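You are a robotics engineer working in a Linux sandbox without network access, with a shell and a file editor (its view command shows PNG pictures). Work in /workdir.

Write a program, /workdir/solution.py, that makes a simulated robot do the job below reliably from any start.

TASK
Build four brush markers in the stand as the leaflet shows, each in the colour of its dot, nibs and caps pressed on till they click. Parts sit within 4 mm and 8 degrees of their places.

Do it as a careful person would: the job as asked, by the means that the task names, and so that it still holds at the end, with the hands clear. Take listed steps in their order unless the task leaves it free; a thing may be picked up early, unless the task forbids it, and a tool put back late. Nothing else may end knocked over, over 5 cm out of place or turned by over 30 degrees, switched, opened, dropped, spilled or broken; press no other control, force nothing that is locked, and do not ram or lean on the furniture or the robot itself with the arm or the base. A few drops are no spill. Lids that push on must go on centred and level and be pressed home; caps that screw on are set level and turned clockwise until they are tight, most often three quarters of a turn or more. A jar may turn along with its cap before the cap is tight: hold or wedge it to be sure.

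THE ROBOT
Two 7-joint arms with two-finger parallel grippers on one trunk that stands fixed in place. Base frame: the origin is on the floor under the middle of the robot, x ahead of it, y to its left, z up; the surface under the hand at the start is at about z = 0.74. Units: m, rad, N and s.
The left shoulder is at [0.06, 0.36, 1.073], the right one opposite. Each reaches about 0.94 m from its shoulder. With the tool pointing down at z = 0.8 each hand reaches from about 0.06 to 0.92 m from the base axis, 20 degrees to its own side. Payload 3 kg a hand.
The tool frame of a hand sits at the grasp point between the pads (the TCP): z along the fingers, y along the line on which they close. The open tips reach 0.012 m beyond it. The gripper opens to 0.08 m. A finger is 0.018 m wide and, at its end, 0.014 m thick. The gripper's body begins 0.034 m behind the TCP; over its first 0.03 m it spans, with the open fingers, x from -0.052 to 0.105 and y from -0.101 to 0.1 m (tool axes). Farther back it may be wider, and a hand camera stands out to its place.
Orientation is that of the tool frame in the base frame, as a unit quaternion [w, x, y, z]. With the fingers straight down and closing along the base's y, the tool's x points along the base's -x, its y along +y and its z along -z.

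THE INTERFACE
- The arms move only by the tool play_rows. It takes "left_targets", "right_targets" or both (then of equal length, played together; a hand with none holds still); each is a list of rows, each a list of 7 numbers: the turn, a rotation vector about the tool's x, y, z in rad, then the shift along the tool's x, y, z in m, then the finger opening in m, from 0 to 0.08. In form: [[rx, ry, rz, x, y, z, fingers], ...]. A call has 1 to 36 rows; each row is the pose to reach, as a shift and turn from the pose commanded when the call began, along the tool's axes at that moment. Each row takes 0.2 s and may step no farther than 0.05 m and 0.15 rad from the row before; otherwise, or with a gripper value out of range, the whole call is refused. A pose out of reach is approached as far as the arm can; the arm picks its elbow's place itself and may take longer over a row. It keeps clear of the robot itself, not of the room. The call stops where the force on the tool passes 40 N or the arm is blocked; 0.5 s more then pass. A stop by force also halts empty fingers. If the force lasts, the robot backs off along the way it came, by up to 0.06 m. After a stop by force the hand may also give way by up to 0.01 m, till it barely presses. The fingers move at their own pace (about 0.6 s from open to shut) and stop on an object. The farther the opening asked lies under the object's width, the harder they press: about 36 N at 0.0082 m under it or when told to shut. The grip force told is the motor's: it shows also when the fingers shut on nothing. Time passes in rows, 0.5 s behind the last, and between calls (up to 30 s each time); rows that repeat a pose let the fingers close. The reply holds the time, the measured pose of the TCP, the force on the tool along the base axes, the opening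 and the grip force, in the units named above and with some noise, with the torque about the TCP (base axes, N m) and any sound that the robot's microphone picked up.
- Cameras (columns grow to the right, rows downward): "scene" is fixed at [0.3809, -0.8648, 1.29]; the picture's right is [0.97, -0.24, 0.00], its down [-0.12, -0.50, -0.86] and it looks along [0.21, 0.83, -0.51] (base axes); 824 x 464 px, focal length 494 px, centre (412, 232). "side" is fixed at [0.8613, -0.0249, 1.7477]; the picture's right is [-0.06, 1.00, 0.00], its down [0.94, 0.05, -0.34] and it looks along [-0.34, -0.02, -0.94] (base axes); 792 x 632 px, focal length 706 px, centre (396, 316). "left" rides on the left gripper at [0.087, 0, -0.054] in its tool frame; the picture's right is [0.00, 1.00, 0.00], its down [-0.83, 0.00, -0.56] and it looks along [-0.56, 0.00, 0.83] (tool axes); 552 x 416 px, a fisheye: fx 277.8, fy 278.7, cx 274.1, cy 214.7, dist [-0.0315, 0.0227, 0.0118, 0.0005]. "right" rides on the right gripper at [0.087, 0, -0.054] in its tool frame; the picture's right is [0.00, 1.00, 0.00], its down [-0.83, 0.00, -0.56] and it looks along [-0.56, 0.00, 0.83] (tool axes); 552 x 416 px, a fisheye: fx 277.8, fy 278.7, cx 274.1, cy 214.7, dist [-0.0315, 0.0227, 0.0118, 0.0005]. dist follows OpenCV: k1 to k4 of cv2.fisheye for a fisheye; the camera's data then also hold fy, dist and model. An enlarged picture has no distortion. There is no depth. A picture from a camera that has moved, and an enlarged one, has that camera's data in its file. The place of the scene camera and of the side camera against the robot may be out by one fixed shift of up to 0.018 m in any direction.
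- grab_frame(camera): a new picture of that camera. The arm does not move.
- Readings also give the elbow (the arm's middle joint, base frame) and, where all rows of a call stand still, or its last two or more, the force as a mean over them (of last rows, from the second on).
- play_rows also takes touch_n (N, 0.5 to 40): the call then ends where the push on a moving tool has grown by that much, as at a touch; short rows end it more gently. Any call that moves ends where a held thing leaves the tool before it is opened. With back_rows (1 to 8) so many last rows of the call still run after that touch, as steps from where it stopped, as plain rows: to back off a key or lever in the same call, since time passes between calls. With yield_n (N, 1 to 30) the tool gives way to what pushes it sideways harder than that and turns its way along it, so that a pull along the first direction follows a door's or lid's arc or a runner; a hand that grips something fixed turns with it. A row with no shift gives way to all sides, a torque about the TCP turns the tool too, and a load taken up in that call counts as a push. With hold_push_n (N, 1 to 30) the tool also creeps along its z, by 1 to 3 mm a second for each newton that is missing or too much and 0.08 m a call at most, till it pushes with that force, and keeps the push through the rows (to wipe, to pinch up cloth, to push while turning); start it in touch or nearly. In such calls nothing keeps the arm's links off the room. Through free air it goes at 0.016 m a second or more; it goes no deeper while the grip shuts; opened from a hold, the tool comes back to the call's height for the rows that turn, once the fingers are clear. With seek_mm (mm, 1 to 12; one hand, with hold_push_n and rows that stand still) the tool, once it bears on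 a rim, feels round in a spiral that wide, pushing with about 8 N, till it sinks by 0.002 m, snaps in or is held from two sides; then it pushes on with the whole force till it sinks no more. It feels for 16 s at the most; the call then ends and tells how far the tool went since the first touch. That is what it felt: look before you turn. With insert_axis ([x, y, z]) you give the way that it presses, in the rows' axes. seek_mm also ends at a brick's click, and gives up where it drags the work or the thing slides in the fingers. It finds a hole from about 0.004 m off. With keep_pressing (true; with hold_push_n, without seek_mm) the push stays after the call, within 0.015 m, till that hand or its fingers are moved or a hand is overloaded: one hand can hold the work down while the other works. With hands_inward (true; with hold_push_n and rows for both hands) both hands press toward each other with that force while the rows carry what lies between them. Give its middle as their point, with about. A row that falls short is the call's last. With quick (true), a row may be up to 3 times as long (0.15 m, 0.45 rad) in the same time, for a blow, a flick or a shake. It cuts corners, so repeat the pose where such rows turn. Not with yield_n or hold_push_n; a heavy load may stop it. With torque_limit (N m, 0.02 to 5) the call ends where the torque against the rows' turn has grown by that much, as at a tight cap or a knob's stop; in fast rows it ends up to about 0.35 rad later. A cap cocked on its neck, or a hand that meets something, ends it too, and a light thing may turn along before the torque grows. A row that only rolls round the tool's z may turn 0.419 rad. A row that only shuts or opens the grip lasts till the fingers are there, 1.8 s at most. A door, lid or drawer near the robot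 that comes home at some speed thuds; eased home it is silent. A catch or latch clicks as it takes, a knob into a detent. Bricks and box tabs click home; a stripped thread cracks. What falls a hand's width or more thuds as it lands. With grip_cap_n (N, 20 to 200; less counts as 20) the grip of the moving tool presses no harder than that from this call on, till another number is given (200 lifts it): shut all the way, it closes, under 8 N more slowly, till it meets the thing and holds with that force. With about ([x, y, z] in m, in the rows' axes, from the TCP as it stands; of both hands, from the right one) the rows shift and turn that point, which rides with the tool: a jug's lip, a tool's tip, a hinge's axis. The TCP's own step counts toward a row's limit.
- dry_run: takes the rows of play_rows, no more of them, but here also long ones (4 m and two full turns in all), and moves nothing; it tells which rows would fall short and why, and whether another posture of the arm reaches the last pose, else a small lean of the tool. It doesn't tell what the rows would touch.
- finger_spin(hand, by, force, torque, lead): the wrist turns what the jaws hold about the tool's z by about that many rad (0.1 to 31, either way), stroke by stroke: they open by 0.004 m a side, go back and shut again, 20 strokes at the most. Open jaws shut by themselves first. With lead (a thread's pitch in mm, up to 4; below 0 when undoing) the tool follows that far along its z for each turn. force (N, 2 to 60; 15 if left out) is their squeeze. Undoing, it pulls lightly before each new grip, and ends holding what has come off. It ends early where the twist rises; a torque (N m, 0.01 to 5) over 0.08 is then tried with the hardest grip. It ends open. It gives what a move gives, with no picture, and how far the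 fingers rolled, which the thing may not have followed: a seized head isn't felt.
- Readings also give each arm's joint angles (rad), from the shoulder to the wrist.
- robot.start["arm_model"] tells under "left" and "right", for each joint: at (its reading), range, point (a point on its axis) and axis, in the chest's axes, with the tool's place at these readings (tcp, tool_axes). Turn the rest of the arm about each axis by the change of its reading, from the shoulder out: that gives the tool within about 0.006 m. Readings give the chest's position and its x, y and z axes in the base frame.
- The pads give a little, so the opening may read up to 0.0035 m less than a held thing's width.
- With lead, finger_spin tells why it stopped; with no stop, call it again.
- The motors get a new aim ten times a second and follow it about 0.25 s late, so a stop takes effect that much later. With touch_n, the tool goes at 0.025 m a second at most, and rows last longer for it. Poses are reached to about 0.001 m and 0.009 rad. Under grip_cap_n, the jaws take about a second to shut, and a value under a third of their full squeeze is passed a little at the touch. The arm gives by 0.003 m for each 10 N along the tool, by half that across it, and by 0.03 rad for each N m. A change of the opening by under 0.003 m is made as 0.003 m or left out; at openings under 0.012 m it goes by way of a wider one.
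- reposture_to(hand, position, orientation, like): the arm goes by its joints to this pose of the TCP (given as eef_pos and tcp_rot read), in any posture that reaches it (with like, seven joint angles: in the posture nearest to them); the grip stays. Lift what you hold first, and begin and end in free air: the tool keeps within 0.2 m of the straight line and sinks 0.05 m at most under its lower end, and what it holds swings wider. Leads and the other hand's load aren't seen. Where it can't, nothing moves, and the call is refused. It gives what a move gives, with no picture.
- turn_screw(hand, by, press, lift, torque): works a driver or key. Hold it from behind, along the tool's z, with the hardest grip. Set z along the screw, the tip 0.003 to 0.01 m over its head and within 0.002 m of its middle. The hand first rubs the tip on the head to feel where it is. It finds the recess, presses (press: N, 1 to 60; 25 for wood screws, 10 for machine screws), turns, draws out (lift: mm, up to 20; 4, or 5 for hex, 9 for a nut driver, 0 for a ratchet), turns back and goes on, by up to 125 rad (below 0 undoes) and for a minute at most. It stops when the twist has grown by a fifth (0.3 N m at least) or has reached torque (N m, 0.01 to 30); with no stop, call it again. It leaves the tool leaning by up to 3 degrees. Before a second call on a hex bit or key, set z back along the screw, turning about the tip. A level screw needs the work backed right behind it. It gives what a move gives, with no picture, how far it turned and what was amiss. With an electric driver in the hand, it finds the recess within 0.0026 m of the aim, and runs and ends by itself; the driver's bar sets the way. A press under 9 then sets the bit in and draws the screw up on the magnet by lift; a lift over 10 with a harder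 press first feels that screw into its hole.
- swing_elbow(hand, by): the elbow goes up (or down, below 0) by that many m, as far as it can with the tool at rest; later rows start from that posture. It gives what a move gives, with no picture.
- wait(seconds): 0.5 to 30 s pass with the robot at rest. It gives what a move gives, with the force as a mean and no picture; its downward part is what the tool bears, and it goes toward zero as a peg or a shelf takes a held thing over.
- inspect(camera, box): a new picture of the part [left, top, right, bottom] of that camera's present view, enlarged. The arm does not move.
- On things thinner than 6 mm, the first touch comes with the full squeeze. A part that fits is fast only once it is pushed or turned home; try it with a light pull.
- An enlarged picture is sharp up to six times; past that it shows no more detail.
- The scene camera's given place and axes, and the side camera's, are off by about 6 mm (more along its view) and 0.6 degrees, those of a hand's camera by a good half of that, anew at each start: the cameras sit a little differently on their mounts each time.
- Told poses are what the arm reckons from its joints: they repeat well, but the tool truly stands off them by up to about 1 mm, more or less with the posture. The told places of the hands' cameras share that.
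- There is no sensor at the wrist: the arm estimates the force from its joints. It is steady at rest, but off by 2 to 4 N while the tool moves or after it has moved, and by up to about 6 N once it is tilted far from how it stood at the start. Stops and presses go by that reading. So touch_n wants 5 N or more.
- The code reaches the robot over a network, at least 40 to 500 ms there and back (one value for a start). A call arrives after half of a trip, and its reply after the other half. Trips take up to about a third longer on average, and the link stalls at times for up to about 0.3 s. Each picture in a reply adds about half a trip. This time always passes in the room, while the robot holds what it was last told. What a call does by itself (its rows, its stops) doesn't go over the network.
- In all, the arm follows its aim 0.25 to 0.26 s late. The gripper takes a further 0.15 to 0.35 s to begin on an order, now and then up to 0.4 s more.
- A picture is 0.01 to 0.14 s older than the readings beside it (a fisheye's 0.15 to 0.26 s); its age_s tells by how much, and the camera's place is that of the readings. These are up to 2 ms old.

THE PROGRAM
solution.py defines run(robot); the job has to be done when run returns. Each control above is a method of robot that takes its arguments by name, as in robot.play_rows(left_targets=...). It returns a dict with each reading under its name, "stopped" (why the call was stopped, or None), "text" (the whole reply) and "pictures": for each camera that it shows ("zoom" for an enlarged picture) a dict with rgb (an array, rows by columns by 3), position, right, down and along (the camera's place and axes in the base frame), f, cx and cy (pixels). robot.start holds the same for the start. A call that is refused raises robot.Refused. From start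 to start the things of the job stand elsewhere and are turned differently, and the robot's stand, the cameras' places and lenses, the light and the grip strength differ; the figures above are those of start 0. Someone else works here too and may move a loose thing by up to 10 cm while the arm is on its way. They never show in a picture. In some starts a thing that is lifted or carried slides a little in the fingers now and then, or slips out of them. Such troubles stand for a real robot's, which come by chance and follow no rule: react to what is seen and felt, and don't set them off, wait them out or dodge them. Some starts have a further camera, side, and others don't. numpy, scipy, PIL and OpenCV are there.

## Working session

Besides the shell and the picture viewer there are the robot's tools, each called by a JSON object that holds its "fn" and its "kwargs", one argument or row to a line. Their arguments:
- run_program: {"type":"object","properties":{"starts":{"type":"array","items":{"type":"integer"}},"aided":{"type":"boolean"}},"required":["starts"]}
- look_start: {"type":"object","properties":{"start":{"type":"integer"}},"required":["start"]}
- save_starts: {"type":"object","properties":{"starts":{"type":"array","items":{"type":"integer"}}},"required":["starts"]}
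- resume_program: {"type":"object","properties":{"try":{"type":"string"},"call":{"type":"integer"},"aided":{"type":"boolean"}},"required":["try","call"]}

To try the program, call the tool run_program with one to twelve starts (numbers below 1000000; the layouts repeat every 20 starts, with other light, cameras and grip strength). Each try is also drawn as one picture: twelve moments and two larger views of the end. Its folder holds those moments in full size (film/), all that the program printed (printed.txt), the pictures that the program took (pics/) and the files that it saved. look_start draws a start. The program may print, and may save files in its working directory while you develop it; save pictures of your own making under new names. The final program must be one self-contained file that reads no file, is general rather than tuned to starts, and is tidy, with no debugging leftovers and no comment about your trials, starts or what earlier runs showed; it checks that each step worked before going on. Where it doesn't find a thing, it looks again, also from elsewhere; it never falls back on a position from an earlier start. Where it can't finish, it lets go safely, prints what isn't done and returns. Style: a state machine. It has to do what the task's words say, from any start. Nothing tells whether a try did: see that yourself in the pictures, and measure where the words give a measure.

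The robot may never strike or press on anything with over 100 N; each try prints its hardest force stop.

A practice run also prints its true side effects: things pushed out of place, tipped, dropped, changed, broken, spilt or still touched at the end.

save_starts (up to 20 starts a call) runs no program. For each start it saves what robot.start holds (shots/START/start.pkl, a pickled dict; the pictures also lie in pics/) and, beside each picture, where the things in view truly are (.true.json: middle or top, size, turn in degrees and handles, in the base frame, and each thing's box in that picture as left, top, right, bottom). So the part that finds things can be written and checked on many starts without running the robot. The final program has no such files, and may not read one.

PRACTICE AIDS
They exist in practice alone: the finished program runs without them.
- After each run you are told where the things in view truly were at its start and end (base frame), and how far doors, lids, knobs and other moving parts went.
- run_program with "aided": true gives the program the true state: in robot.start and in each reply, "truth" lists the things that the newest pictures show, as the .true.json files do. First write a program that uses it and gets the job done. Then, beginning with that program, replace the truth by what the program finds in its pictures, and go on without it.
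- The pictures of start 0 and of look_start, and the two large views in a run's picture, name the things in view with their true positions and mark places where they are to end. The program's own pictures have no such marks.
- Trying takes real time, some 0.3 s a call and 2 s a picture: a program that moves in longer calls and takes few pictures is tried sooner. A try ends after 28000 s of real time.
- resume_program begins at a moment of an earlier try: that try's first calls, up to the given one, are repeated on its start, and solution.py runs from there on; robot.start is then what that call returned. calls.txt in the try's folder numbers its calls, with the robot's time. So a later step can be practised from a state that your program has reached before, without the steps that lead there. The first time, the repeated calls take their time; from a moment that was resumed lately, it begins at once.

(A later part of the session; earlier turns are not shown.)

```bash
cd /workdir; cat src/30_vision.py src/40_scene.py
```

```text
# ------------------------------------------------------------------ vision

SURE = 0.6      # how well a contour has to be met for a thing to count as found
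LIKELY = 0.45   # the same for a thing that is just where it is expected
COMPASS = [direction(azimuth) for azimuth in range(0, 360, 10)]


def camera_frame(picture):
    axes = np.stack([picture[name] for name in ("right", "down", "along")], 1)
    return Frame(picture["position"], Rotation.from_matrix(axes).as_matrix())


def sample(image, pixels):
    pixels = np.clip(np.atleast_2d(pixels), -9999, 9999).astype(np.float32)
    if pixels.ndim == 2:
        return sample(image, pixels[None])[0]
    return cv2.remap(image, pixels, None, cv2.INTER_LINEAR)


class View:
    """A picture without distortion, with the camera's place and what blocks its sight."""

    def __init__(self, picture, correction=Frame()):
        self.rgb = picture["rgb"].astype(np.float32)
        self.told = camera_frame(picture)
        self.camera = self.told * correction
        self.f = picture["f"]
        self.centre = np.array([picture["cx"], picture["cy"]]) - 0.5
        self.size = np.array(self.rgb.shape[1::-1])
        self.tool = None
        self.blinds = []
        self.likenesses = {}

    @cached_property
    def smooth(self):
        return cv2.GaussianBlur(self.rgb, (0, 0), 0.8)

    @cached_property
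    def hsv(self):
        """Hue, saturation and value; the saturation of nearly black pixels is played down."""
        return cv2.split(cv2.cvtColor(self.smooth + 4, cv2.COLOR_RGB2HSV))

    def likeness(self, colour):
        """For each pixel, from 0 to 1, how much it looks like a part of this colour."""
        if colour not in self.likenesses:
            hue, stray, least, fall = COLOURS[colour]
            off = (self.hsv[0] - hue + 180) % 360 - 180
            self.likenesses[colour] = (ramp(abs(off), stray + 5, stray - 5)
                                       * ramp(self.hsv[1] + fall * off, least - 0.12, least + 0.06))
        return self.likenesses[colour]

    def project(self, points, camera=None):
        local = (camera or self.camera).local(points)
        return self.centre + self.f * local[..., :2] / np.maximum(local[..., 2:], 1e-3)

    def scale(self, point):
        """Pixels to the metre at that point."""
        return self.f / max(self.camera.local(point)[2], 0.02)

    def shows(self, points, solids=(), border=3):
        pixels = self.project(points)
        seen = ((pixels > border) & (pixels < self.size - 1 - border)).all(-1)
        for solid in [*self.blinds, *solids]:
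            seen[seen] = ~solid.hides(self.camera.p, points[seen])
        return seen

    def normals(self, points, tangents, outward=None):
        pixels = self.project(points)
        normals = unit(self.project(points + 1e-4 * tangents) - pixels)[:, ::-1] * [1, -1]
        if outward is not None:
            normals *= np.sign(((self.project(points + 1e-4 * outward) - pixels)
                                * normals).sum(1, keepdims=True))
        return pixels, normals

    def edges(self, pixels, normals, reach, fitness=lambda spots: 1):
        """The best edge within reach along each normal, and whether there is one."""
        count = int(2 * reach) + 3
        offsets = np.arange(-count, count + 1) / 2
        lines = pixels[:, None] + normals[:, None] * offsets[:, None]
        shades = sample(self.smooth, lines)
        slope = norm(shades[:, 4:] - shades[:, :-4])
        offsets = offsets[2:-2]
        merit = slope / (slope + 15) * (1 - 0.3 * (offsets / reach) ** 2) * fitness(lines[:, 2:-2])
        peak = (slope[:, 1:-1] >= slope[:, :-2]) & (slope[:, 1:-1] >= slope[:, 2:])
        merit = merit[:, 1:-1] * peak
        rows, best = np.arange(len(pixels)), merit.argmax(1)
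        before, at, after = (slope[rows, best + k] for k in range(3))
        shift = np.clip((before - after) / np.minimum(before - 2 * at + after, -1e-6), -1, 1) / 4
        found = (merit[rows, best] > 0.13) & (at > 5)
        return pixels + normals * (offsets[best + 1] + shift)[:, None], found

    def plan(self, image, frame, xs, ys):
        """The image as seen on the x-y plane of a frame: rows along x, columns along y."""
        return sample(image, self.project(frame(grid(xs, ys)[:, :, 0])))


def fill_hull(image, pixels, value):
    corners = np.clip(pixels, -9999, 9999).reshape(-1, 2).round().astype(np.int32)
    cv2.fillConvexPoly(image, cv2.convexHull(corners), value)


def correlate(image, pattern):
    return cv2.matchTemplate(image, pattern, cv2.TM_CCORR)


def match_on_plane(view, image, plane, spans, pattern, pitch, yaws):
    """Where a pattern fits best on a level plane: (correlation, frame at its middle)."""
    xs, ys = (np.arange(-span, span, pitch) for span in spans)
    middle = (np.array(pattern.shape) - 1) / 2 * pitch
    mean = np.full(pattern.shape, 1 / pattern.size, np.float32)
    pattern = (pattern - pattern.mean()) / pattern.std() * mean
    best = (-1, plane)
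    for yaw in yaws:
        frame = plane * Frame(R=turn(Z, yaw))
        plan = view.plan(image, frame, xs, ys)
        variance = correlate(plan ** 2, mean) - correlate(plan, mean) ** 2
        fit = correlate(plan, pattern) / np.sqrt(variance + 0.003)
        row, column = np.unravel_index(fit.argmax(), fit.shape)
        if fit[row, column] > best[0]:
            best = (fit[row, column], frame * Frame([xs[row] + middle[0], ys[column] + middle[1], 0]))
    return best


def spot_stand(view, plane, spans, yaws):
    """A first guess at the stand, a pale block with four dark holes: (correlation, frame)."""
    pitch = 3 * MM
    points = grid(np.arange(-18, 19), np.arange(-46, 47)) * pitch
    pattern = Box(Frame(), *STAND).distance(points[:, :, 0]) <= 0
    for centres, radius in ((HOLES, HOLE_RADIUS), (TOP_DOTS, DOT_RADIUS)):
        pattern &= norm(points - centres).min(-1) > radius
    pattern = cv2.GaussianBlur(pattern.astype(np.float32), (0, 0), 1)
    paleness = view.smooth.min(2) / 255
    for blind in view.blinds:
        if isinstance(blind, Body):
            fill_hull(paleness, view.project(blind.surface()), float(np.quantile(paleness, 0.75)))
    return match_on_plane(view, paleness, plane, spans, pattern, pitch, yaws)


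def spot_leaflet(view, stand):
    """The leaflet's lower edge, where white paper meets the wood: (correlation, frame)."""
    pitch = 3 * MM
    x, y, _ = np.moveaxis(grid(np.arange(-7, 8), np.arange(-82, 83))[:, :, 0] * pitch, -1, 0)
    pattern = ((x > 0) & (abs(y) < LEAFLET_WIDTH * MM / 2)).astype(np.float32)
    paleness = view.smooth.min(2) / (view.smooth.max(2) + 10)
    return match_on_plane(view, paleness, stand * Frame([0.26, 0, TABLE_TOP]), (0.13, 0.45),
                          pattern, pitch, range(-25, 26))


def read_dots(views, stands):
    """The colours of the dots, hole by hole."""
    shades = np.mean([sample(view.smooth, view.project(stand(TOP_DOTS)))
                      for view, stand in zip(views, stands)], 0)
    hues = cv2.cvtColor(shades[None], cv2.COLOR_RGB2HSV)[0, :, 0]
    return max(permutations(COLOURS), key=lambda order: sum(
        np.cos(np.radians(hue - COLOURS[colour][0])) for hue, colour in zip(hues, order)))


def stand_lines(eye):
    """The stand's sharp lines that face the eye, in its frame: points and tangents."""
    circles = [(TOP_DOTS, DOT_RADIUS, Z), (HOLES, HOLE_RADIUS, Z), (FRONT_DOTS, DOT_RADIUS, -X)]
    pieces = [(centre + radius * spokes(normal, 24), np.cross(normal, spokes(normal, 24)))
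              for centres, radius, normal in circles
              for centre in centres if unit(eye - centre) @ normal > 0.3]
    xs, ys, _ = np.array(STAND) * MM
    for x in xs:
        pieces.append(np.broadcast_arrays(x * X + np.outer(steps(*ys * 0.9, 8 * MM), Y), Y))
    for y in ys:
        pieces.append(np.broadcast_arrays(y * Y + np.outer(steps(*xs * 0.6, 4 * MM), X), X))
    return [np.vstack(column) for column in zip(*pieces)]


def solve(misses, doubts, v, outlier, noise):
    """A Gauss-Newton step on robustly weighted misses and plainly weighted doubts."""
    def both(v):
        return np.r_[misses(v) / noise, doubts(v)]

    value = both(v)
    slopes = np.stack([(both(v + 1e-6 * e) - value) / 1e-6 for e in np.eye(len(v))], 1)
    count = len(value) - len(doubts(v))
    change = np.zeros(len(v))
    weights = np.ones(len(value))
    for _ in range(8):
        weights[:count] = 1 / (1 + ((value + slopes @ change)[:count] * noise / outlier) ** 2)
        change = -np.linalg.solve(slopes.T * weights @ slopes, slopes.T * weights @ value)
    return v + change


def match_stand(view, stand, slack, solids=()):
    """Finds edges near the stand's lines.

    Gives their misses (m) as a function of stand and camera, and how many were looked for.
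    """
    points, tangents = stand_lines(stand.local(view.camera.p))
    seen = view.shows(stand(points), solids)
    pixels, normals = view.normals(stand(points), tangents @ stand.R.T)
    scale = view.scale(stand.p)
    edges, found = view.edges(pixels, normals, max(slack * scale, 1.5))

    def misses(stand, camera=None):
        return ((view.project(stand(points), camera) - edges) * normals).sum(1)[seen & found] / scale

    return misses, seen.sum()


def fit_stand(view, guess, solids=()):
    """The stand near a guess as this view shows it, and the share of its lines that was met."""
    def stand(v):
        return guess * Frame.from_vector(np.r_[v[:3], 0, 0, v[3]])

    v = np.zeros(4)
    for slack in np.array([4, 4, 3, 2, 1.5, 1]) * MM:
        misses, count = match_stand(view, stand(v), slack, solids)
        v = solve(lambda v: misses(stand(v)), lambda v: v / 0.05, v, slack / 3, MM)
    return stand(v), (abs(misses(stand(v))) < 0.7 * MM).sum() / max(count, 80)


def calibrate(views, stands):
    """From one camera's views and the stand as each shows it: the true stand and camera mount."""
    matches = [match_stand(view, stand, MM)[0] for view, stand in zip(views, stands)]

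    def unpack(v):
        return stands[0] * Frame.from_vector(np.r_[v[:3], 0, 0, v[3]]), Frame.from_vector(v[4:])

    def misses(v):
        stand, mount = unpack(v)
        return np.concatenate([match(stand, view.told * mount)
                               for view, match in zip(views, matches)])

    v = np.zeros(10)
    for outlier in np.array([20, 5, 1, 0.5]) * MM:
        v = solve(misses, lambda v: v / np.r_[[0.1] * 4, [0.005] * 6], v, outlier, MM)
    return unpack(v)


def spot_bodies(view, likeness, plane, shapes):
    """For each patch of colour on a level plane, the bodies that cover it best."""
    pitch, half = 1.5 * MM, 34
    xs, ys = np.arange(-0.28, 0.34, pitch), np.arange(-0.66, 0.46, pitch)
    plan = cv2.morphologyEx(np.uint8(view.plan(likeness, plane, xs, ys) > 0.45), cv2.MORPH_CLOSE,
                            cv2.getStructuringElement(cv2.MORPH_ELLIPSE, (11, 11)))
    count, labels, stats, centres = cv2.connectedComponentsWithStats(plan)
    areas = stats[:, cv2.CC_STAT_AREA] * (pitch / MM) ** 2
    eye = plane.local(view.camera.p)

    def cover(patch, body):
        rays = body.rings(body.shape.stations).reshape(-1, 3) - eye
        shadow = eye - rays * eye[2] / np.minimum(rays[:, 2:], -0.01) - body.middle
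        pattern = np.zeros((2 * half + 1,) * 2, np.float32)
        fill_hull(pattern, shadow[:, 1::-1] / pitch + half, 1)
        _, score, _, (column, row) = cv2.minMaxLoc(correlate(patch, pattern))
        return score, body.shifted(np.array([row - half, column - half, 0]) * pitch).moved(plane)

    for label in sorted(range(1, count), key=lambda label: -areas[label]):
        if not 250 < areas[label] < 7000:
            continue
        spot = np.r_[[xs[0], ys[0]] + centres[label, ::-1] * pitch, 0]
        patch = cv2.getRectSubPix(np.float32(labels == label), (4 * half + 1,) * 2,
                                  tuple(centres[label]))
        patch = cv2.GaussianBlur(patch, (0, 0), 1) - 0.3
        guesses = []
        for shape in shapes:
            lying = [cover(patch, Body.around(shape, spot, axis)) for axis in COMPASS]
            best = np.argmax([score for score, _ in lying])
            middle = spot + Z * (shape.length / 2 - 9 * MM)
            guesses += [lying[best], lying[best - len(COMPASS) // 2]]
            guesses += [cover(patch, Body.around(shape, middle, axis)) for axis in (Z, -Z)]
        least = 0.75 * max(score for score, _ in guesses)
        yield [body for score, body in guesses if score > least]


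def near(guess, reach, angle):
    """Doubts that keep a body near a guess."""
    return lambda body: np.r_[(body.middle - guess.middle) / reach, (body.axis - guess.axis) / angle]


def fit_body(view, body, colour, solids, pallor=0.0):
    """Fits a body's contour to a view. Gives how well it was met, from 0 to 1, and the body.

    Its flanks may mirror something white, and so seem to lie farther in by about the pallor.
    """
    doubts = near(body, 3 * MM, 0.03) if body.upright else near(body, 7 * MM, 0.15)
    sight = np.linspace(body.middle, view.camera.p, 20)
    solids = [solid for solid in solids if solid.distance(sight).min() < 0.05]
    touching = [solid for solid in solids
                if isinstance(solid, Body) and solid.distance(body.surface()).min() < 8 * MM]

    def varied(v):
        return Body.around(body.shape, body.middle + v[:3], body.axis + v[3:5] @ sideways)

    def colour_ends(spots):
        def like(offset):
            return sample(view.likeness(colour), spots + offset * normals[:, None])

        inside = np.max([like(-1.5), like(-3), 0.7 * like(-max(5, 1.8 * MM / pixel))], 0)
        return np.maximum(np.maximum(inside, glare) - 0.85 * like(3), 0)

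    def misses(v):
        new = varied(v)
        inset = v[5] * pallor * outward * (abs(outward @ body.axis) < 0.5)[:, None]
        moved = body.motion_to(new)(points - inset)
        return ((view.project(moved) - edges) * normals).sum(1)[seen & found] * pixel

    for slack in np.array([4, 4, 3, 2, 1.5, 1, 0.6, 0.6, 0.6, 0.6]) * MM:
        pixel, sideways = 1 / view.scale(body.middle), across(body.axis)
        points, tangents, outward, glare = body.contour(view.camera.p, 3 * pixel, touching)
        seen = view.shows(points, solids)
        pixels, normals = view.normals(points, tangents, outward)
        edges, found = view.edges(pixels, normals, max(slack / pixel, 1.5), colour_ends)
        v = solve(misses, lambda v: np.r_[doubts(varied(v)), v[5]], np.zeros(6),
                  max(slack / 4, pixel / 2), max(slack, 2.5 * pixel))
        met = 1 / (1 + (misses(v) / (0.3 * MM + 0.6 * pixel)) ** 2)
        body = varied(v)
        if (seen & found).sum() < 0.3 * seen.sum():
            break
    return met.sum() / max(seen.sum(), 0.3 * len(seen)), body


def best_fit(view, guesses, colour, solids):
    """The best fit from these guesses. A body looks much alike tipped toward the eye and away."""
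    fits = [fit_body(view, guess, colour, solids) for guess in guesses]
    support, body = max(fits, key=lambda fit: fit[0], default=(0, None))
    if support < 0.3 or body.upright:
        return support, body
    fits.sort(key=lambda fit: -fit[0])
    for (_, guess), angle in product(fits[:2], (25, -25)):
        hinge = unit(np.cross(guess.axis, view.camera.p - guess.middle))
        fits.append(fit_body(view, guess.turned(hinge, angle), colour, solids))
    return max(fits, key=lambda fit: fit[0] - 0.06 * abs(fit[1].axis[2]))


def coloured(view, likeness, body):
    """The share of a body's picture that has the colour."""
    return sample(likeness, view.project(body.surface())).mean()


# --------------------------------------------------------------- the scene

class Scene:
    """What has been seen of the workplace."""

    def __init__(self):
        self.stand = None
        self.leaflet = None
        self.dots = tuple(COLOURS)
        self.loose = {}
        self.mounted = set()
        self.spare_slots = list(SLOTS)

    def fixtures(self):
        """The blocks to keep off, the leaflet last. What hasn't been seen gets a wide berth."""
        if not self.stand:
            return [Box(Frame(), (250, 2000), (-2000, 2000), (0, 990))]
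        edge = self.leaflet or self.stand * Frame([0.14, 0, TABLE_TOP])
        half = LEAFLET_WIDTH / 2 + 3 if self.leaflet else 450
        sheet = Box(edge * Frame(R=turn(Y, LEAFLET_LEAN)), (-4, 120), (-half, half),
                    (0, LEAFLET_HEIGHT))
        return [Box(self.stand, *ranges) for ranges in FIXTURES] + [sheet]

    def hole(self, part):
        return self.stand(HOLES[self.dots.index(part.colour)])

    def seat(self, part):
        return Body(part.shape, self.hole(part) + part.shape.seat * Z, Z)

    def on_seat(self, part):
        body, seat = self.loose[part], self.seat(part)
        return norm(body.middle - seat.middle) < 4 * MM and degrees_between(body.axis, Z) < 6

    def bodies(self):
        return {**self.loose, **{part: self.seat(part) for part in self.mounted}}

    def solids(self, but=None):
        spares = [Body(CARTRIDGE, self.stand(slot), Z) for slot in self.spare_slots if self.stand]
        return self.fixtures() + spares + [body for part, body in self.bodies().items() if part != but]

    def in_the_open(self, part, eye):
        """Whether little hides the part from the eye, leaving aside what it stands in."""
        body, solids = self.loose[part], self.solids(part)
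        points = (body.at(steps(0.1, 1, 0.05) * part.shape.length)
                  + 0.9 * part.shape.radius * square_to(body.axis, eye - body.middle))
        hidden = np.any([solid.hides(eye, points) for solid in solids], 0)
        outside = np.all([solid.distance(points) > 0 for solid in solids], 0)
        return (hidden & outside).sum() <= 0.2 * outside.sum()

    def in_sight(self, view, body, solids):
        """Whether the view shows enough of the body, and enough from the side, to judge it."""
        if abs(unit(body.middle - view.camera.p) @ body.axis) > 0.88:
            return False
        points = body.contour(view.camera.p)[0]
        return view.shows(points).mean() > 0.7 and view.shows(points, solids).mean() > 0.25

    def floors(self, points, rim=0.0):
        """The heights of the blocks' tops at each of the points, NaN where a block isn't."""
        return np.array([np.where((abs(box.frame.local(points)) < box.half + rim)[:, :2].all(1),
                                  box.frame.p[2] + box.half[2], np.nan) for box in self.fixtures()[:-1]])

    def settled(self, part, body, eye):
        """A lying body levelled unless it may be propped up, and moved in depth till it rests."""
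        if abs(body.axis[2]) > 0.6:
            return body
        stations = steps(0, body.shape.length, 2 * MM)
        uneven = np.ptp(np.nanmax(self.floors(body.at(stations), 6 * MM), 0)) > MM
        crowded = any(other.distance(body.surface()).min() < 2 * MM
                      for key, other in self.loose.items() if key != part)
        if abs(body.axis[2]) < 0.06 or not (uneven or crowded):
            body = Body.around(body.shape, body.middle, square_to(Z, body.axis))
        keel = body.at(stations) - np.outer(body.shape.radius_at(stations), square_to(body.axis, Z))
        ray = body.middle - eye
        doubt = 0.018 * abs(ray[2]) + MM
        gaps = keel[:, 2] - self.floors(keel)
        gap = gaps[gaps > -doubt].min(initial=np.inf)
        return body.shifted(ray * gap / abs(ray[2])) if gap < doubt else body

    def update(self, view):
        """Takes in what a view shows of the loose parts. Gives the parts that it showed."""
        seen = {part: self.settled(part, body, view.camera.p)
                for colour in COLOURS for part, body in self.detect(view, colour)}
        self.loose = {part: body for part, body in self.loose.items()
                      if coloured(view, view.likeness(part.colour), body) > 0.2
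                      or not self.in_sight(view, body, self.solids(part))}
        for new in seen.values():
            self.loose = {part: body for part, body in self.loose.items()
                          if new.distance(body.middle) > 0}
            self.spare_slots = [slot for slot in self.spare_slots
                                if norm(self.stand(slot) - new.foot) > 12 * MM]
        self.loose.update(seen)
        return seen

    def detect(self, view, colour):
        """The loose parts of a colour that the view shows, each with its body."""
        likeness = view.likeness(colour).copy()
        shapes = [shape for shape in SHAPES if Part(shape, colour) not in self.mounted]
        fixed = self.fixtures() + [self.seat(part) for part in self.mounted]
        solids = fixed + [body for part, body in self.loose.items() if part.colour != colour]

        def erase(points):
            if view.shows(points).any():
                fill_hull(likeness, view.project(points), 0)

        def candidates():
            places = [self.seat(Part(shapes[0], colour))]
            places += [Body(CARTRIDGE, slot, Z) for slot in self.stand(SLOTS) if CARTRIDGE in shapes]
            yield [body for body in places if coloured(view, likeness, body) > 0.25]
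            yield from spot_bodies(view, likeness, self.stand.shifted((BOARD_TOP + 9 * MM) * Z), shapes)

        for dots, normal in ((TOP_DOTS, Z), (FRONT_DOTS, X)):
            erase(self.stand(dots[self.dots.index(colour)] + 1.25 * DOT_RADIUS * spokes(normal, 12)))
        for shape in set(SHAPES) - set(shapes):
            erase(self.seat(Part(shape, colour)).surface())
        while shapes:
            fits = (best_fit(view, [body for body in guesses if self.in_sight(view, body, fixed)],
                             colour, solids) for guesses in candidates())
            found = next((body for support, body in fits if support > SURE), None)
            if not found:
                return
            shapes.remove(found.shape)
            erase(found.surface())
            yield Part(found.shape, colour), found
```

```bash
cd /workdir; cat src/50_arm.py src/60_plan.py
```

```text
# ---------------------------------------------------------------- the robot

WIDE_OPEN = 0.08
PAD = (9 * MM, 11.5 * MM)       # a pad's outer corner along the tool's x and z
TOUCH = 7                       # N
LINK_RADIUS = 0.06
LEAST_BEND = 0.6                # the elbow's angle a little short of full stretch
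HAND_BLOCKS = [((-22, 22), (-104, 104), (-50, -34)), ((-28, 28), (-106, 106), (-112, -50)),
               ((-54, -28), (-17, 17), (-85, -48)), ((28, 88), (-8, 8), (-102, -72)),
               ((-45, 45), (-95, 60), (-190, -112))]
CAMERA_BLOCK = ((-14, 14), (-14, 14), (-31, -2))


class Setback(Exception):
    """A step didn't work out."""


def finger_blocks(opening):
    gap = opening / 2 / MM
    return [((-half, half), (side * (gap + inner), side * (gap + outer)), zs)
            for half, inner, outer, zs in ((9, 0, 14.5, (-7, 12)), (10, 1, 21, (-16, -7)),
                                           (11, 1, 26, (-34, -16))) for side in (-1, 1)]


def hand_axes(yaw, lean):
    """Fingers down, then leaning away from the camera's side, then turned about the vertical."""
    return turn(Z, yaw) @ turn(Y, 180 - lean)


def rotations(axis, angles):
    return Rotation.from_rotvec(np.outer(angles, axis))


def angle_about(axis, u, v):
    return np.arctan2(np.cross(u, v) @ axis, (u * v).sum(-1) - (u @ axis) * (v @ axis))


def two_turns(a, b, u, v, sign):
    """The angles about the square axes a and b that turn u into v, and whether there are any."""
    rest = (u * u).sum(-1) - (v @ a) ** 2 - (u @ b) ** 2
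    between = (np.outer(v @ a, a) + np.outer(u @ b, b)
               + np.outer(sign * np.sqrt(np.maximum(rest, 0)), np.cross(a, b)))
    return angle_about(a, between, v), angle_about(b, u, between), rest >= 0


class Kinematics:
    """A seven-joint arm whose first three axes meet, as do its fifth and sixth."""

    def __init__(self, model, chest):
        self.at = np.array(model["at"])
        self.low, self.high = (np.array(model["range"]) + [0.07, -0.07]).T
        self.low[3] = LEAST_BEND
        self.points = chest([*model["point"], model["tcp"]])
        self.axes = unit(np.array(model["axis"]) @ chest.R.T)
        self.tool = Rotation.from_matrix(chest.R @ np.array(model["tool_axes"]).T)

    def forward(self, posture):
        """The tool's frame, a point on each joint's axis, and the axes."""
        turns = Rotation.from_rotvec(self.axes * (posture - self.at)[:, None]).as_matrix()
        links = np.array(list(accumulate(turns, np.matmul)))
        offsets = np.einsum("nij,nj->ni", links, np.diff(self.points, axis=0))
        points = np.cumsum([self.points[0], *offsets], 0)
        return (Frame(points[7], links[6] @ self.tool.as_matrix()), points[:7],
                np.einsum("nij,nj->ni", links, self.axes))

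    def slide(self, posture, pose):
        """The posture that this one slides into as the tool goes to a pose close by, or None."""
        for _ in range(20):
            tool, points, axes = self.forward(posture)
            miss = np.r_[pose.p - tool.p, Frame(R=pose.R @ tool.R.T).rotvec()]
            if norm(miss) < 0.1 * MM:
                return posture
            slopes = np.c_[np.cross(axes, tool.p - points), axes]
            step = slopes @ np.linalg.solve(slopes.T @ slopes + 1e-3 * np.eye(6), miss)
            posture = np.clip(posture + step, self.low, self.high)
        return None

    def postures(self, pose):
        """The postures that reach a pose, over the range of the last joint."""
        axes = self.axes
        shoulder, _, _, elbow, wrist, _, flange, tcp = self.points
        roll, wrist_sign, shoulder_sign = grid(
            steps(self.low[6], self.high[6], 0.04) - self.at[6], (1, -1), (1, -1)).reshape(-1, 3).T
        whole = Rotation.from_matrix(pose.R) * self.tool.inv()
        reach = (rotations(axes[6], roll).apply(whole.inv().apply(shoulder - pose.p) + tcp - flange)
                 + flange - wrist)
        fore, upper = wrist - elbow, shoulder - elbow
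        cosine = (fore @ fore + upper @ upper - norm(reach) ** 2) / (2 * norm(fore) * norm(upper))
        bent = angle_about(axes[3], fore, upper)
        bend = bent - np.sign(bent) * np.arccos(np.clip(cosine, -1, 1))
        twist, nod, possible = two_turns(axes[4], axes[5], reach,
                                         rotations(axes[3], -bend).apply(upper) - fore, wrist_sign)
        for axis, angles in zip(axes[:2:-1], (roll, nod, twist, bend)):
            whole = whole * rotations(axis, -angles)
        swing, lift, _ = two_turns(axes[0], axes[1], axes[2], whole.apply(axes[2]), shoulder_sign)
        spin = (rotations(axes[1], -lift) * rotations(axes[0], -swing) * whole).as_rotvec() @ axes[2]
        angles = np.stack([swing, lift, spin, bend, twist, nod, roll], 1) + self.at
        angles = (angles - self.low) % (2 * np.pi) + self.low
        return angles[possible & (abs(cosine) < 1) & (angles < self.high).all(1)]

    def posture(self, pose, like):
        """An easy posture for a pose, away from the limits and near another one, or None."""
        postures = self.postures(pose)
        room = np.minimum(postures - self.low, self.high - postures) / [1, 1, 1, 2, 1, 1.5, 1]
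        cost = (40 * (np.maximum(0.25 - room, 0) ** 2).sum(1) + 0.3 * postures[:, 2] ** 2
                + 0.15 * abs(postures - like).sum(1))
        return postures[cost.argmin()] if len(postures) else None


class Link:
    """The robot, with its latest readings and a count of the clicks that it has heard."""

    def __init__(self, robot):
        self.robot = robot
        self.readings = robot.start
        self.clicks = 0

    def call(self, control, **arguments):
        try:
            reply = getattr(self.robot, control)(**arguments)
        except self.robot.Refused as refusal:
            raise Setback(f"{control} was refused ({refusal})") from refusal
        if "left_eef_pos" in reply:
            self.readings = reply
        self.clicks += any(sound in str(reply.get("heard")) for sound in ("snap", "click"))
        return reply


class Arm:
    """One arm with its hand and camera. pose and opening are what it was last told."""

    def __init__(self, link, name):
        start = link.robot.start
        self.link, self.name = link, name
        self.kinematics = Kinematics(start["arm_model"][name],
                                     Frame(start["chest position"], np.array(start["chest axes"]).T))
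        self.shoulder = self.kinematics.points[0]
        self.pose = self.measured_pose()
        self.opening = WIDE_OPEN
        self.lens = start["pictures"][name]
        self.mount = self.pose.inverse() * camera_frame(self.lens)
        self.correction = Frame()   # how the camera sits on its mount
        self.datum = np.zeros(3)    # where this arm found the stand: the arms reckon a little apart
        self.shell = lru_cache(self.shell)

    def read(self, what):
        return np.array(self.link.readings[f"{self.name}_{what}"])

    def measured_pose(self):
        return Frame(self.read("eef_pos"),
                     Rotation.from_quat(np.roll(self.read("tcp_rot"), -1)).as_matrix())

    def bearing(self, point):
        x, y, _ = point - self.shoulder
        return np.degrees(np.arctan2(y, x))

    def posture(self, pose, rise=0.0):
        """A posture for the pose raised by so much, from which the hand can sink to the pose."""
        kinematics = self.kinematics
        midway = kinematics.posture(pose.shifted(rise / 2 * Z), self.read("joint angles"))
        if midway is None or kinematics.slide(midway, pose) is None:
            return None
        return kinematics.slide(midway, pose.shifted(rise * Z))

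    def shell(self, opening):
        """The hand in pieces: points on each, the berth that it needs, its middle and radius."""
        pieces = [(Box(Frame(), *block), 3 * MM if i < 2 else 5 * MM, 0.8 * MM if i < 2 else 2 * MM)
                  for i, block in enumerate(finger_blocks(opening))]
        pieces += [(Box(self.mount, *CAMERA_BLOCK), 7 * MM, 8 * MM)]
        pieces += [(Box(Frame(), *block), 10 * MM, 5 * MM) for block in HAND_BLOCKS]
        return ([box.surface(pitch) for box, pitch, _ in pieces], [berth for _, _, berth in pieces],
                np.array([box.frame.p for box, _, _ in pieces]),
                np.array([norm(box.half) + berth for box, _, berth in pieces]))

    def is_clear(self, pose, opening, solids, extra=0.0):
        """Whether the hand in that pose keeps its berth, and so much more, from the solids."""
        clouds, berths, middles, radii = self.shell(round(opening, 3))
        middles = pose(middles)
        return not any(solid.distance(pose(clouds[i])).min() < berths[i] + extra for solid in solids
                       for i in np.flatnonzero(solid.distance(middles) < radii + extra))

    def glide(self, goal, pace=0.025, rest=0, **options):
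        """Goes straight to the goal, slowing down toward it. Gives why it stopped short, or None."""
        step = self.pose.inverse() * goal
        count = int(np.clip(np.ceil(max(norm(step.p) / pace, norm(step.rotvec()) / 0.07)), 1, 30))
        shares = 1 - np.r_[np.linspace(1, 0, count + 1)[1:], np.zeros(rest)] ** 1.8
        rows = [[*(share * step.rotvec()), *(share * step.p), self.opening] for share in shares]
        reply = self.link.call("play_rows", **{f"{self.name}_targets": np.array(rows).tolist()},
                               **options)
        self.pose = self.measured_pose() if reply["stopped"] else goal
        return reply["stopped"]

    def move(self, goal, **options):
        if stopped := self.glide(goal, **options):
            raise Setback(f"the {self.name} arm was stopped ({stopped})")

    def set_fingers(self, opening):
        if abs(opening - self.opening) > MM:
            self.opening = opening
            self.glide(self.pose, rest=3)

    def route(self, goal, posture, solids, held):
        """The lowest clear way to a goal: (rise before it, postures on it, descent after it)."""
        def climbs(pose, posture):
            yield 0, posture
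            for rise in np.arange(0.03, 0.28, 0.03):
                posture = self.kinematics.slide(posture, pose.shifted(rise * Z))
                if posture is None or not self.is_clear(pose.shifted(rise * Z), width, solids):
                    return
                yield rise, posture

        def free(posture, margin):
            pose, joints, _ = self.kinematics.forward(posture)
            forearm = np.vstack([np.linspace(joints[3], joints[4], 6), joints[6]])
            return self.is_clear(pose, width, solids, margin) and all(
                solid.distance(forearm).min() > LINK_RADIUS + margin
                and (not held or solid.distance(pose(load)).min() > 2 * margin) for solid in solids)

        width, load = float(self.read("opening")), held and held.surface()
        ways = sorted(product(climbs(self.pose, self.read("joint angles")), climbs(goal, posture)),
                      key=lambda way: way[0][0] + way[1][0])
        for widest, ((rise, first), (descent, last)) in product((18 * MM, 6 * MM), ways):
            path = np.linspace(first, last, 2 + int(norm(last - first) / 0.05))
            margins = np.minimum(0.03 * np.minimum(norm(path - first), norm(path - last)), widest)
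            if all(map(free, path[1:-1], margins[1:-1])):
                return rise, path, descent
        raise Setback(f"the {self.name} arm has no clear way")

    def follow(self, path):
        """Goes by the joints along a path, in shorter legs where the robot won't take a long one."""
        goal = self.kinematics.forward(path[-1])[0]
        try:
            stopped = self.link.call(
                "reposture_to", hand=self.name, position=goal.p.tolist(), like=path[-1].tolist(),
                orientation=np.roll(Rotation.from_matrix(goal.R).as_quat(), 1).tolist())["stopped"]
        except Setback:
            if len(path) < 6:
                self.move(goal)
            else:
                self.follow(path[:len(path) // 2 + 1])
                self.follow(path[len(path) // 2:])
            return
        self.pose = self.measured_pose() if stopped else goal
        if stopped:
            raise Setback(f"the {self.name} arm was stopped ({stopped})")

    def travel(self, goal, posture, solids, held=None):
        rise, path, descent = self.route(goal, posture, solids, held)
        if rise:
            self.move(self.pose.shifted(rise * Z))
        self.follow(path)
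        if descent:
            self.move(goal)

    def blinds(self, pose, opening):
        return [Box(pose, *block) for block in finger_blocks(opening) + HAND_BLOCKS[:2]]

    def photograph(self, point, radius):
        """An enlarged picture of what lies within the radius of a point."""
        lens = self.lens
        middle = (self.pose * self.mount).local(point)
        rim = middle + radius * np.array([-X, -Y, X, Y])
        angles = np.arctan2(norm(rim[:, :2]), rim[:, 2])
        spread = angles * np.polyval([*lens["dist"][::-1], 1], angles ** 2)
        pixels = [lens["cx"], lens["cy"]] + lens["f"] * spread[:, None] * unit(rim[:, :2])
        box = np.clip(pixels[range(4), (0, 1, 0, 1)], 0, lens["rgb"].shape[1::-1] * 2)
        reply = self.link.call("inspect", camera=self.name, box=box.astype(int).tolist())
        view = View(reply["pictures"]["zoom"], self.correction)
        view.tool = view.told * self.mount.inverse()
        view.blinds = self.blinds(view.tool, self.read("opening"))
        return view


# ---------------------------------------------------------------- planning

HOVER = 0.04                    # the hand stops so high over its work to look at it
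WORKING_TILTS = (50, 57, 43, 64, 36)
ANY_TILT = [sign * tilt for tilt in (90, 70, 110, 55, 125, 40, 140) for sign in (1, -1)]
BITES = np.array([12, 9, 7.2, 5.5, 3.5]) * MM
GAPS = np.array([16, 10, 6]) * MM

# A pose of the tool, the fingers' opening there, and the posture for coming down to it.
Move = namedtuple("Move", "pose opening posture")


def grip(shape, tilt, station, bite):
    """A part in the hand, in the tool's frame.

    The fingers point down its axis but for the tilt, and their corners pass the axis by the bite.
    """
    axis = turn(Y, tilt) @ -Z
    side = square_to(axis, -Z)
    return Body(shape, -station * axis - (abs(side[::2]) @ PAD - bite) * side, axis)


def bite_on(held):
    side = square_to(held.axis, -Z)
    return abs(side[::2]) @ PAD + held.foot @ side


def holding(held, body, side):
    """The tool's pose that has the held part in the body's place, with the hand on that side."""
    def axes(axis, side):
        side = square_to(axis, side)
        return np.stack([axis, side, np.cross(axis, side)], 1)

    R = axes(body.axis, side) @ axes(held.axis, -Z).T
    return Frame(body.foot - R @ held.foot, R)


def nearby(solids, point):
    return sorted((solid for solid in solids if solid.distance(point) < 0.22),
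                  key=lambda solid: solid.distance(point))


def sinks_clear(arm, pose, opening, solids):
    return all(arm.is_clear(pose.shifted(rise * Z), opening, solids) for rise in steps(0, HOVER, 0.01))


def grasps(arm, body, solids, tilts, stations, least_bite=0.6):
    """Ways to take a body, the plainest first: (the part in the hand, the move)."""
    shape = body.shape
    solids = [*nearby(solids, body.middle), body]
    spins = either_way(*range(15, 180, 15)) if body.upright else either_way(6, 12, 20, 32)
    bites = BITES[BITES >= least_bite * shape.radius]
    for (_, tilt), spin in sorted(product(enumerate(tilts), spins),
                                  key=lambda way: 3 * way[0][0] + abs(way[1])):
        side = turn(body.axis, spin) @ (-X if body.upright else Z)
        if arm.posture(holding(grip(shape, tilt, stations[0], 7 * MM), body, side)) is None:
            continue
        for station, gap, bite in product(stations, GAPS, bites):
            held = grip(shape, tilt, station, bite)
            pose, opening = holding(held, body, side), 2 * shape.radius + gap
            if sinks_clear(arm, pose, opening, solids):
                if (posture := arm.posture(pose, HOVER)) is not None:
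                    yield held, Move(pose, opening, posture)
                break


def placing(arm, held, place, sides, drops, rise, solids):
    """The move that lets the held part go as close over a place as there is room for, or None."""
    solids = nearby(solids, place.middle)
    for side in sides:
        pose = holding(held, place, side)
        for drop, gap in product(drops, GAPS[1:]):
            move = Move(pose.shifted(drop * Z), 2 * held.shape.radius + gap, None)
            if all(arm.is_clear(move.pose, opening, solids)
                   for opening in (move.opening, 2 * held.shape.radius)):
                if (posture := arm.posture(move.pose, rise - drop)) is not None:
                    return move._replace(posture=posture)
                break
    return None


def mounting(arm, scene, part, held):
    """The move that puts the held part on its seat with the camera on the joint, or None."""
    shape = part.shape
    tilt = np.degrees(np.arctan2(-held.axis[0], -held.axis[2]))
    if not 28 < tilt < 72 or (shape.clicks and bite_on(held) < 3.5 * MM):
        return None
    sides = [scene.stand.R @ direction(180 + yaw) for yaw in either_way(8, 16, 25, 40)]
    drops = steps(min(shape.drop, 12 * MM), shape.drop, 4 * MM)
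    return placing(arm, held, scene.seat(part), sides, drops, shape.stroke + HOVER, scene.solids(part))


def direct_grasp(arms, scene, part, body):
    """A grasp from which the part can be mounted: (arm, the part in the hand, move), or None."""
    shape = part.shape
    for arm in arms:
        tilts = [tilt for tilt in WORKING_TILTS
                 if mounting(arm, scene, part, grip(shape, tilt, shape.grips[0], 7 * MM))]
        for held, move in grasps(arm, body, scene.solids(part), tilts, shape.grips, 0.6 * shape.radius):
            if mounting(arm, scene, part, held):
                return arm, held, move
    return None


def laying(arm, arms, scene, part, held):
    """A free place on the board from which the part can be mounted: (body, move), or None."""
    shape, solids = part.shape, scene.solids(part)
    spots = scene.stand(grid((-0.15, -0.11, -0.18), steps(-0.32, 0.32, 0.04),
                             [BOARD_TOP + shape.radius]).reshape(-1, 3))
    handy = scene.stand([-0.15, np.clip(scene.stand.local(arm.shoulder)[1], -0.16, 0.08), BOARD_TOP])
    for spot in sorted(spots, key=lambda spot: norm(spot - handy)):
        if min(solid.distance(spot) for solid in solids[2:]) < shape.length / 2 + 0.025:
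            continue
        for azimuth in (0, 180, 30, -30, 150, -150, 60, -60, 120, -120):
            body = Body.around(shape, spot, scene.stand.R @ direction(azimuth))
            move = placing(arm, held, body, [Z], steps(MM, 9 * MM, MM), HOVER, solids)
            if move and direct_grasp(arms, scene, part, body):
                return body, move
    return None


def any_grasps(arm, body, solids, least_bite):
    shape = body.shape
    middle = shape.stations[shape.radii == shape.radius].mean()
    return grasps(arm, body, solids, ANY_TILT, middle * np.array([1, 1.4, 0.6, 1.7, 0.3]), least_bite)


def plan_grasp(arms, scene, part, least_bite):
    """A direct grasp, else one from which the part can be laid down better, else None."""
    body = scene.loose[part]
    ends = [body, body.turned(across(body.axis)[0], 180)][:1 + part.shape.reversible]
    for body in sorted(ends, key=lambda body: -body.axis[2]):
        if plan := direct_grasp(arms, scene, part, body):
            return plan
    for arm in arms:
        for held, move in any_grasps(arm, body, scene.solids(part), least_bite):
            if laying(arm, arms, scene, part, held):
                return arm, held, move
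    return None


def pushes(arm, body, way, solids):
    """Moves that set the shut fingers down where they can push a body by that way."""
    heading = unit(way)
    azimuth = np.degrees(np.arctan2(way[1], way[0]))
    outward = direction(arm.bearing(body.middle) - 90)
    for lean, yaw, share in product((0, 25, 50), (0, 180, 90, 270), (0.4, 0.15, 0.8)):
        R = turn(outward, lean) @ hand_axes(azimuth + yaw, 0)
        tips = np.vstack(arm.shell(0)[0][:2]) @ R.T
        station = share * body.shape.length
        lowest = tips[tips[:, 2] < tips[:, 2].min() + MM].mean(0)
        touch = Frame(body.at(station) - lowest, R)
        if arm.posture(touch) is None:
            continue
        for height in steps(-3 * MM, 0.55 * body.shape.radius_at(station), 2 * MM):
            starts = (touch.shifted(height * Z - back * heading) for back in steps(0.01, 0.07, 3 * MM))
            start = next((pose for pose in starts if sinks_clear(arm, pose, 0, [body])), None)
            if start and sinks_clear(arm, start := start.shifted(-2 * MM * heading), 0, solids) and all(
                    arm.is_clear(start.shifted(done * way), 0, solids) for done in steps(0, 1, 0.1)):
                if (posture := arm.posture(start, HOVER)) is not None:
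                    yield Move(start, 0.0, posture)
                break


def plan_shove(arms, scene, part):
    """A push that leaves room to take a part that is hemmed in: (arm, move, way), or None."""
    body = scene.loose[part]
    solids = nearby(scene.solids(part), body.middle)
    surface = body.surface()
    for length, angle in product((0.02, 0.035, 0.055, 0.09, 0.14), range(0, 360, 30)):
        way = length * turn(Z, angle) @ square_to(Z, body.axis + MM * X)
        pushed = body.shifted(way - 4 * MM * unit(way))
        swept = (surface + np.outer(steps(0, 1, 0.1), way)[:, None]).reshape(-1, 3)
        if scene.stand.local(pushed.middle)[0] < -0.2 or any(
                solid.distance(swept).min() < min(solid.distance(surface).min(), 0) - MM
                for solid in solids):
            continue
        for arm in arms:
            if any(any_grasps(arm, pushed, solids, 0.6)):
                for move in pushes(arm, body, way, solids):
                    return arm, move, way
    return None
```

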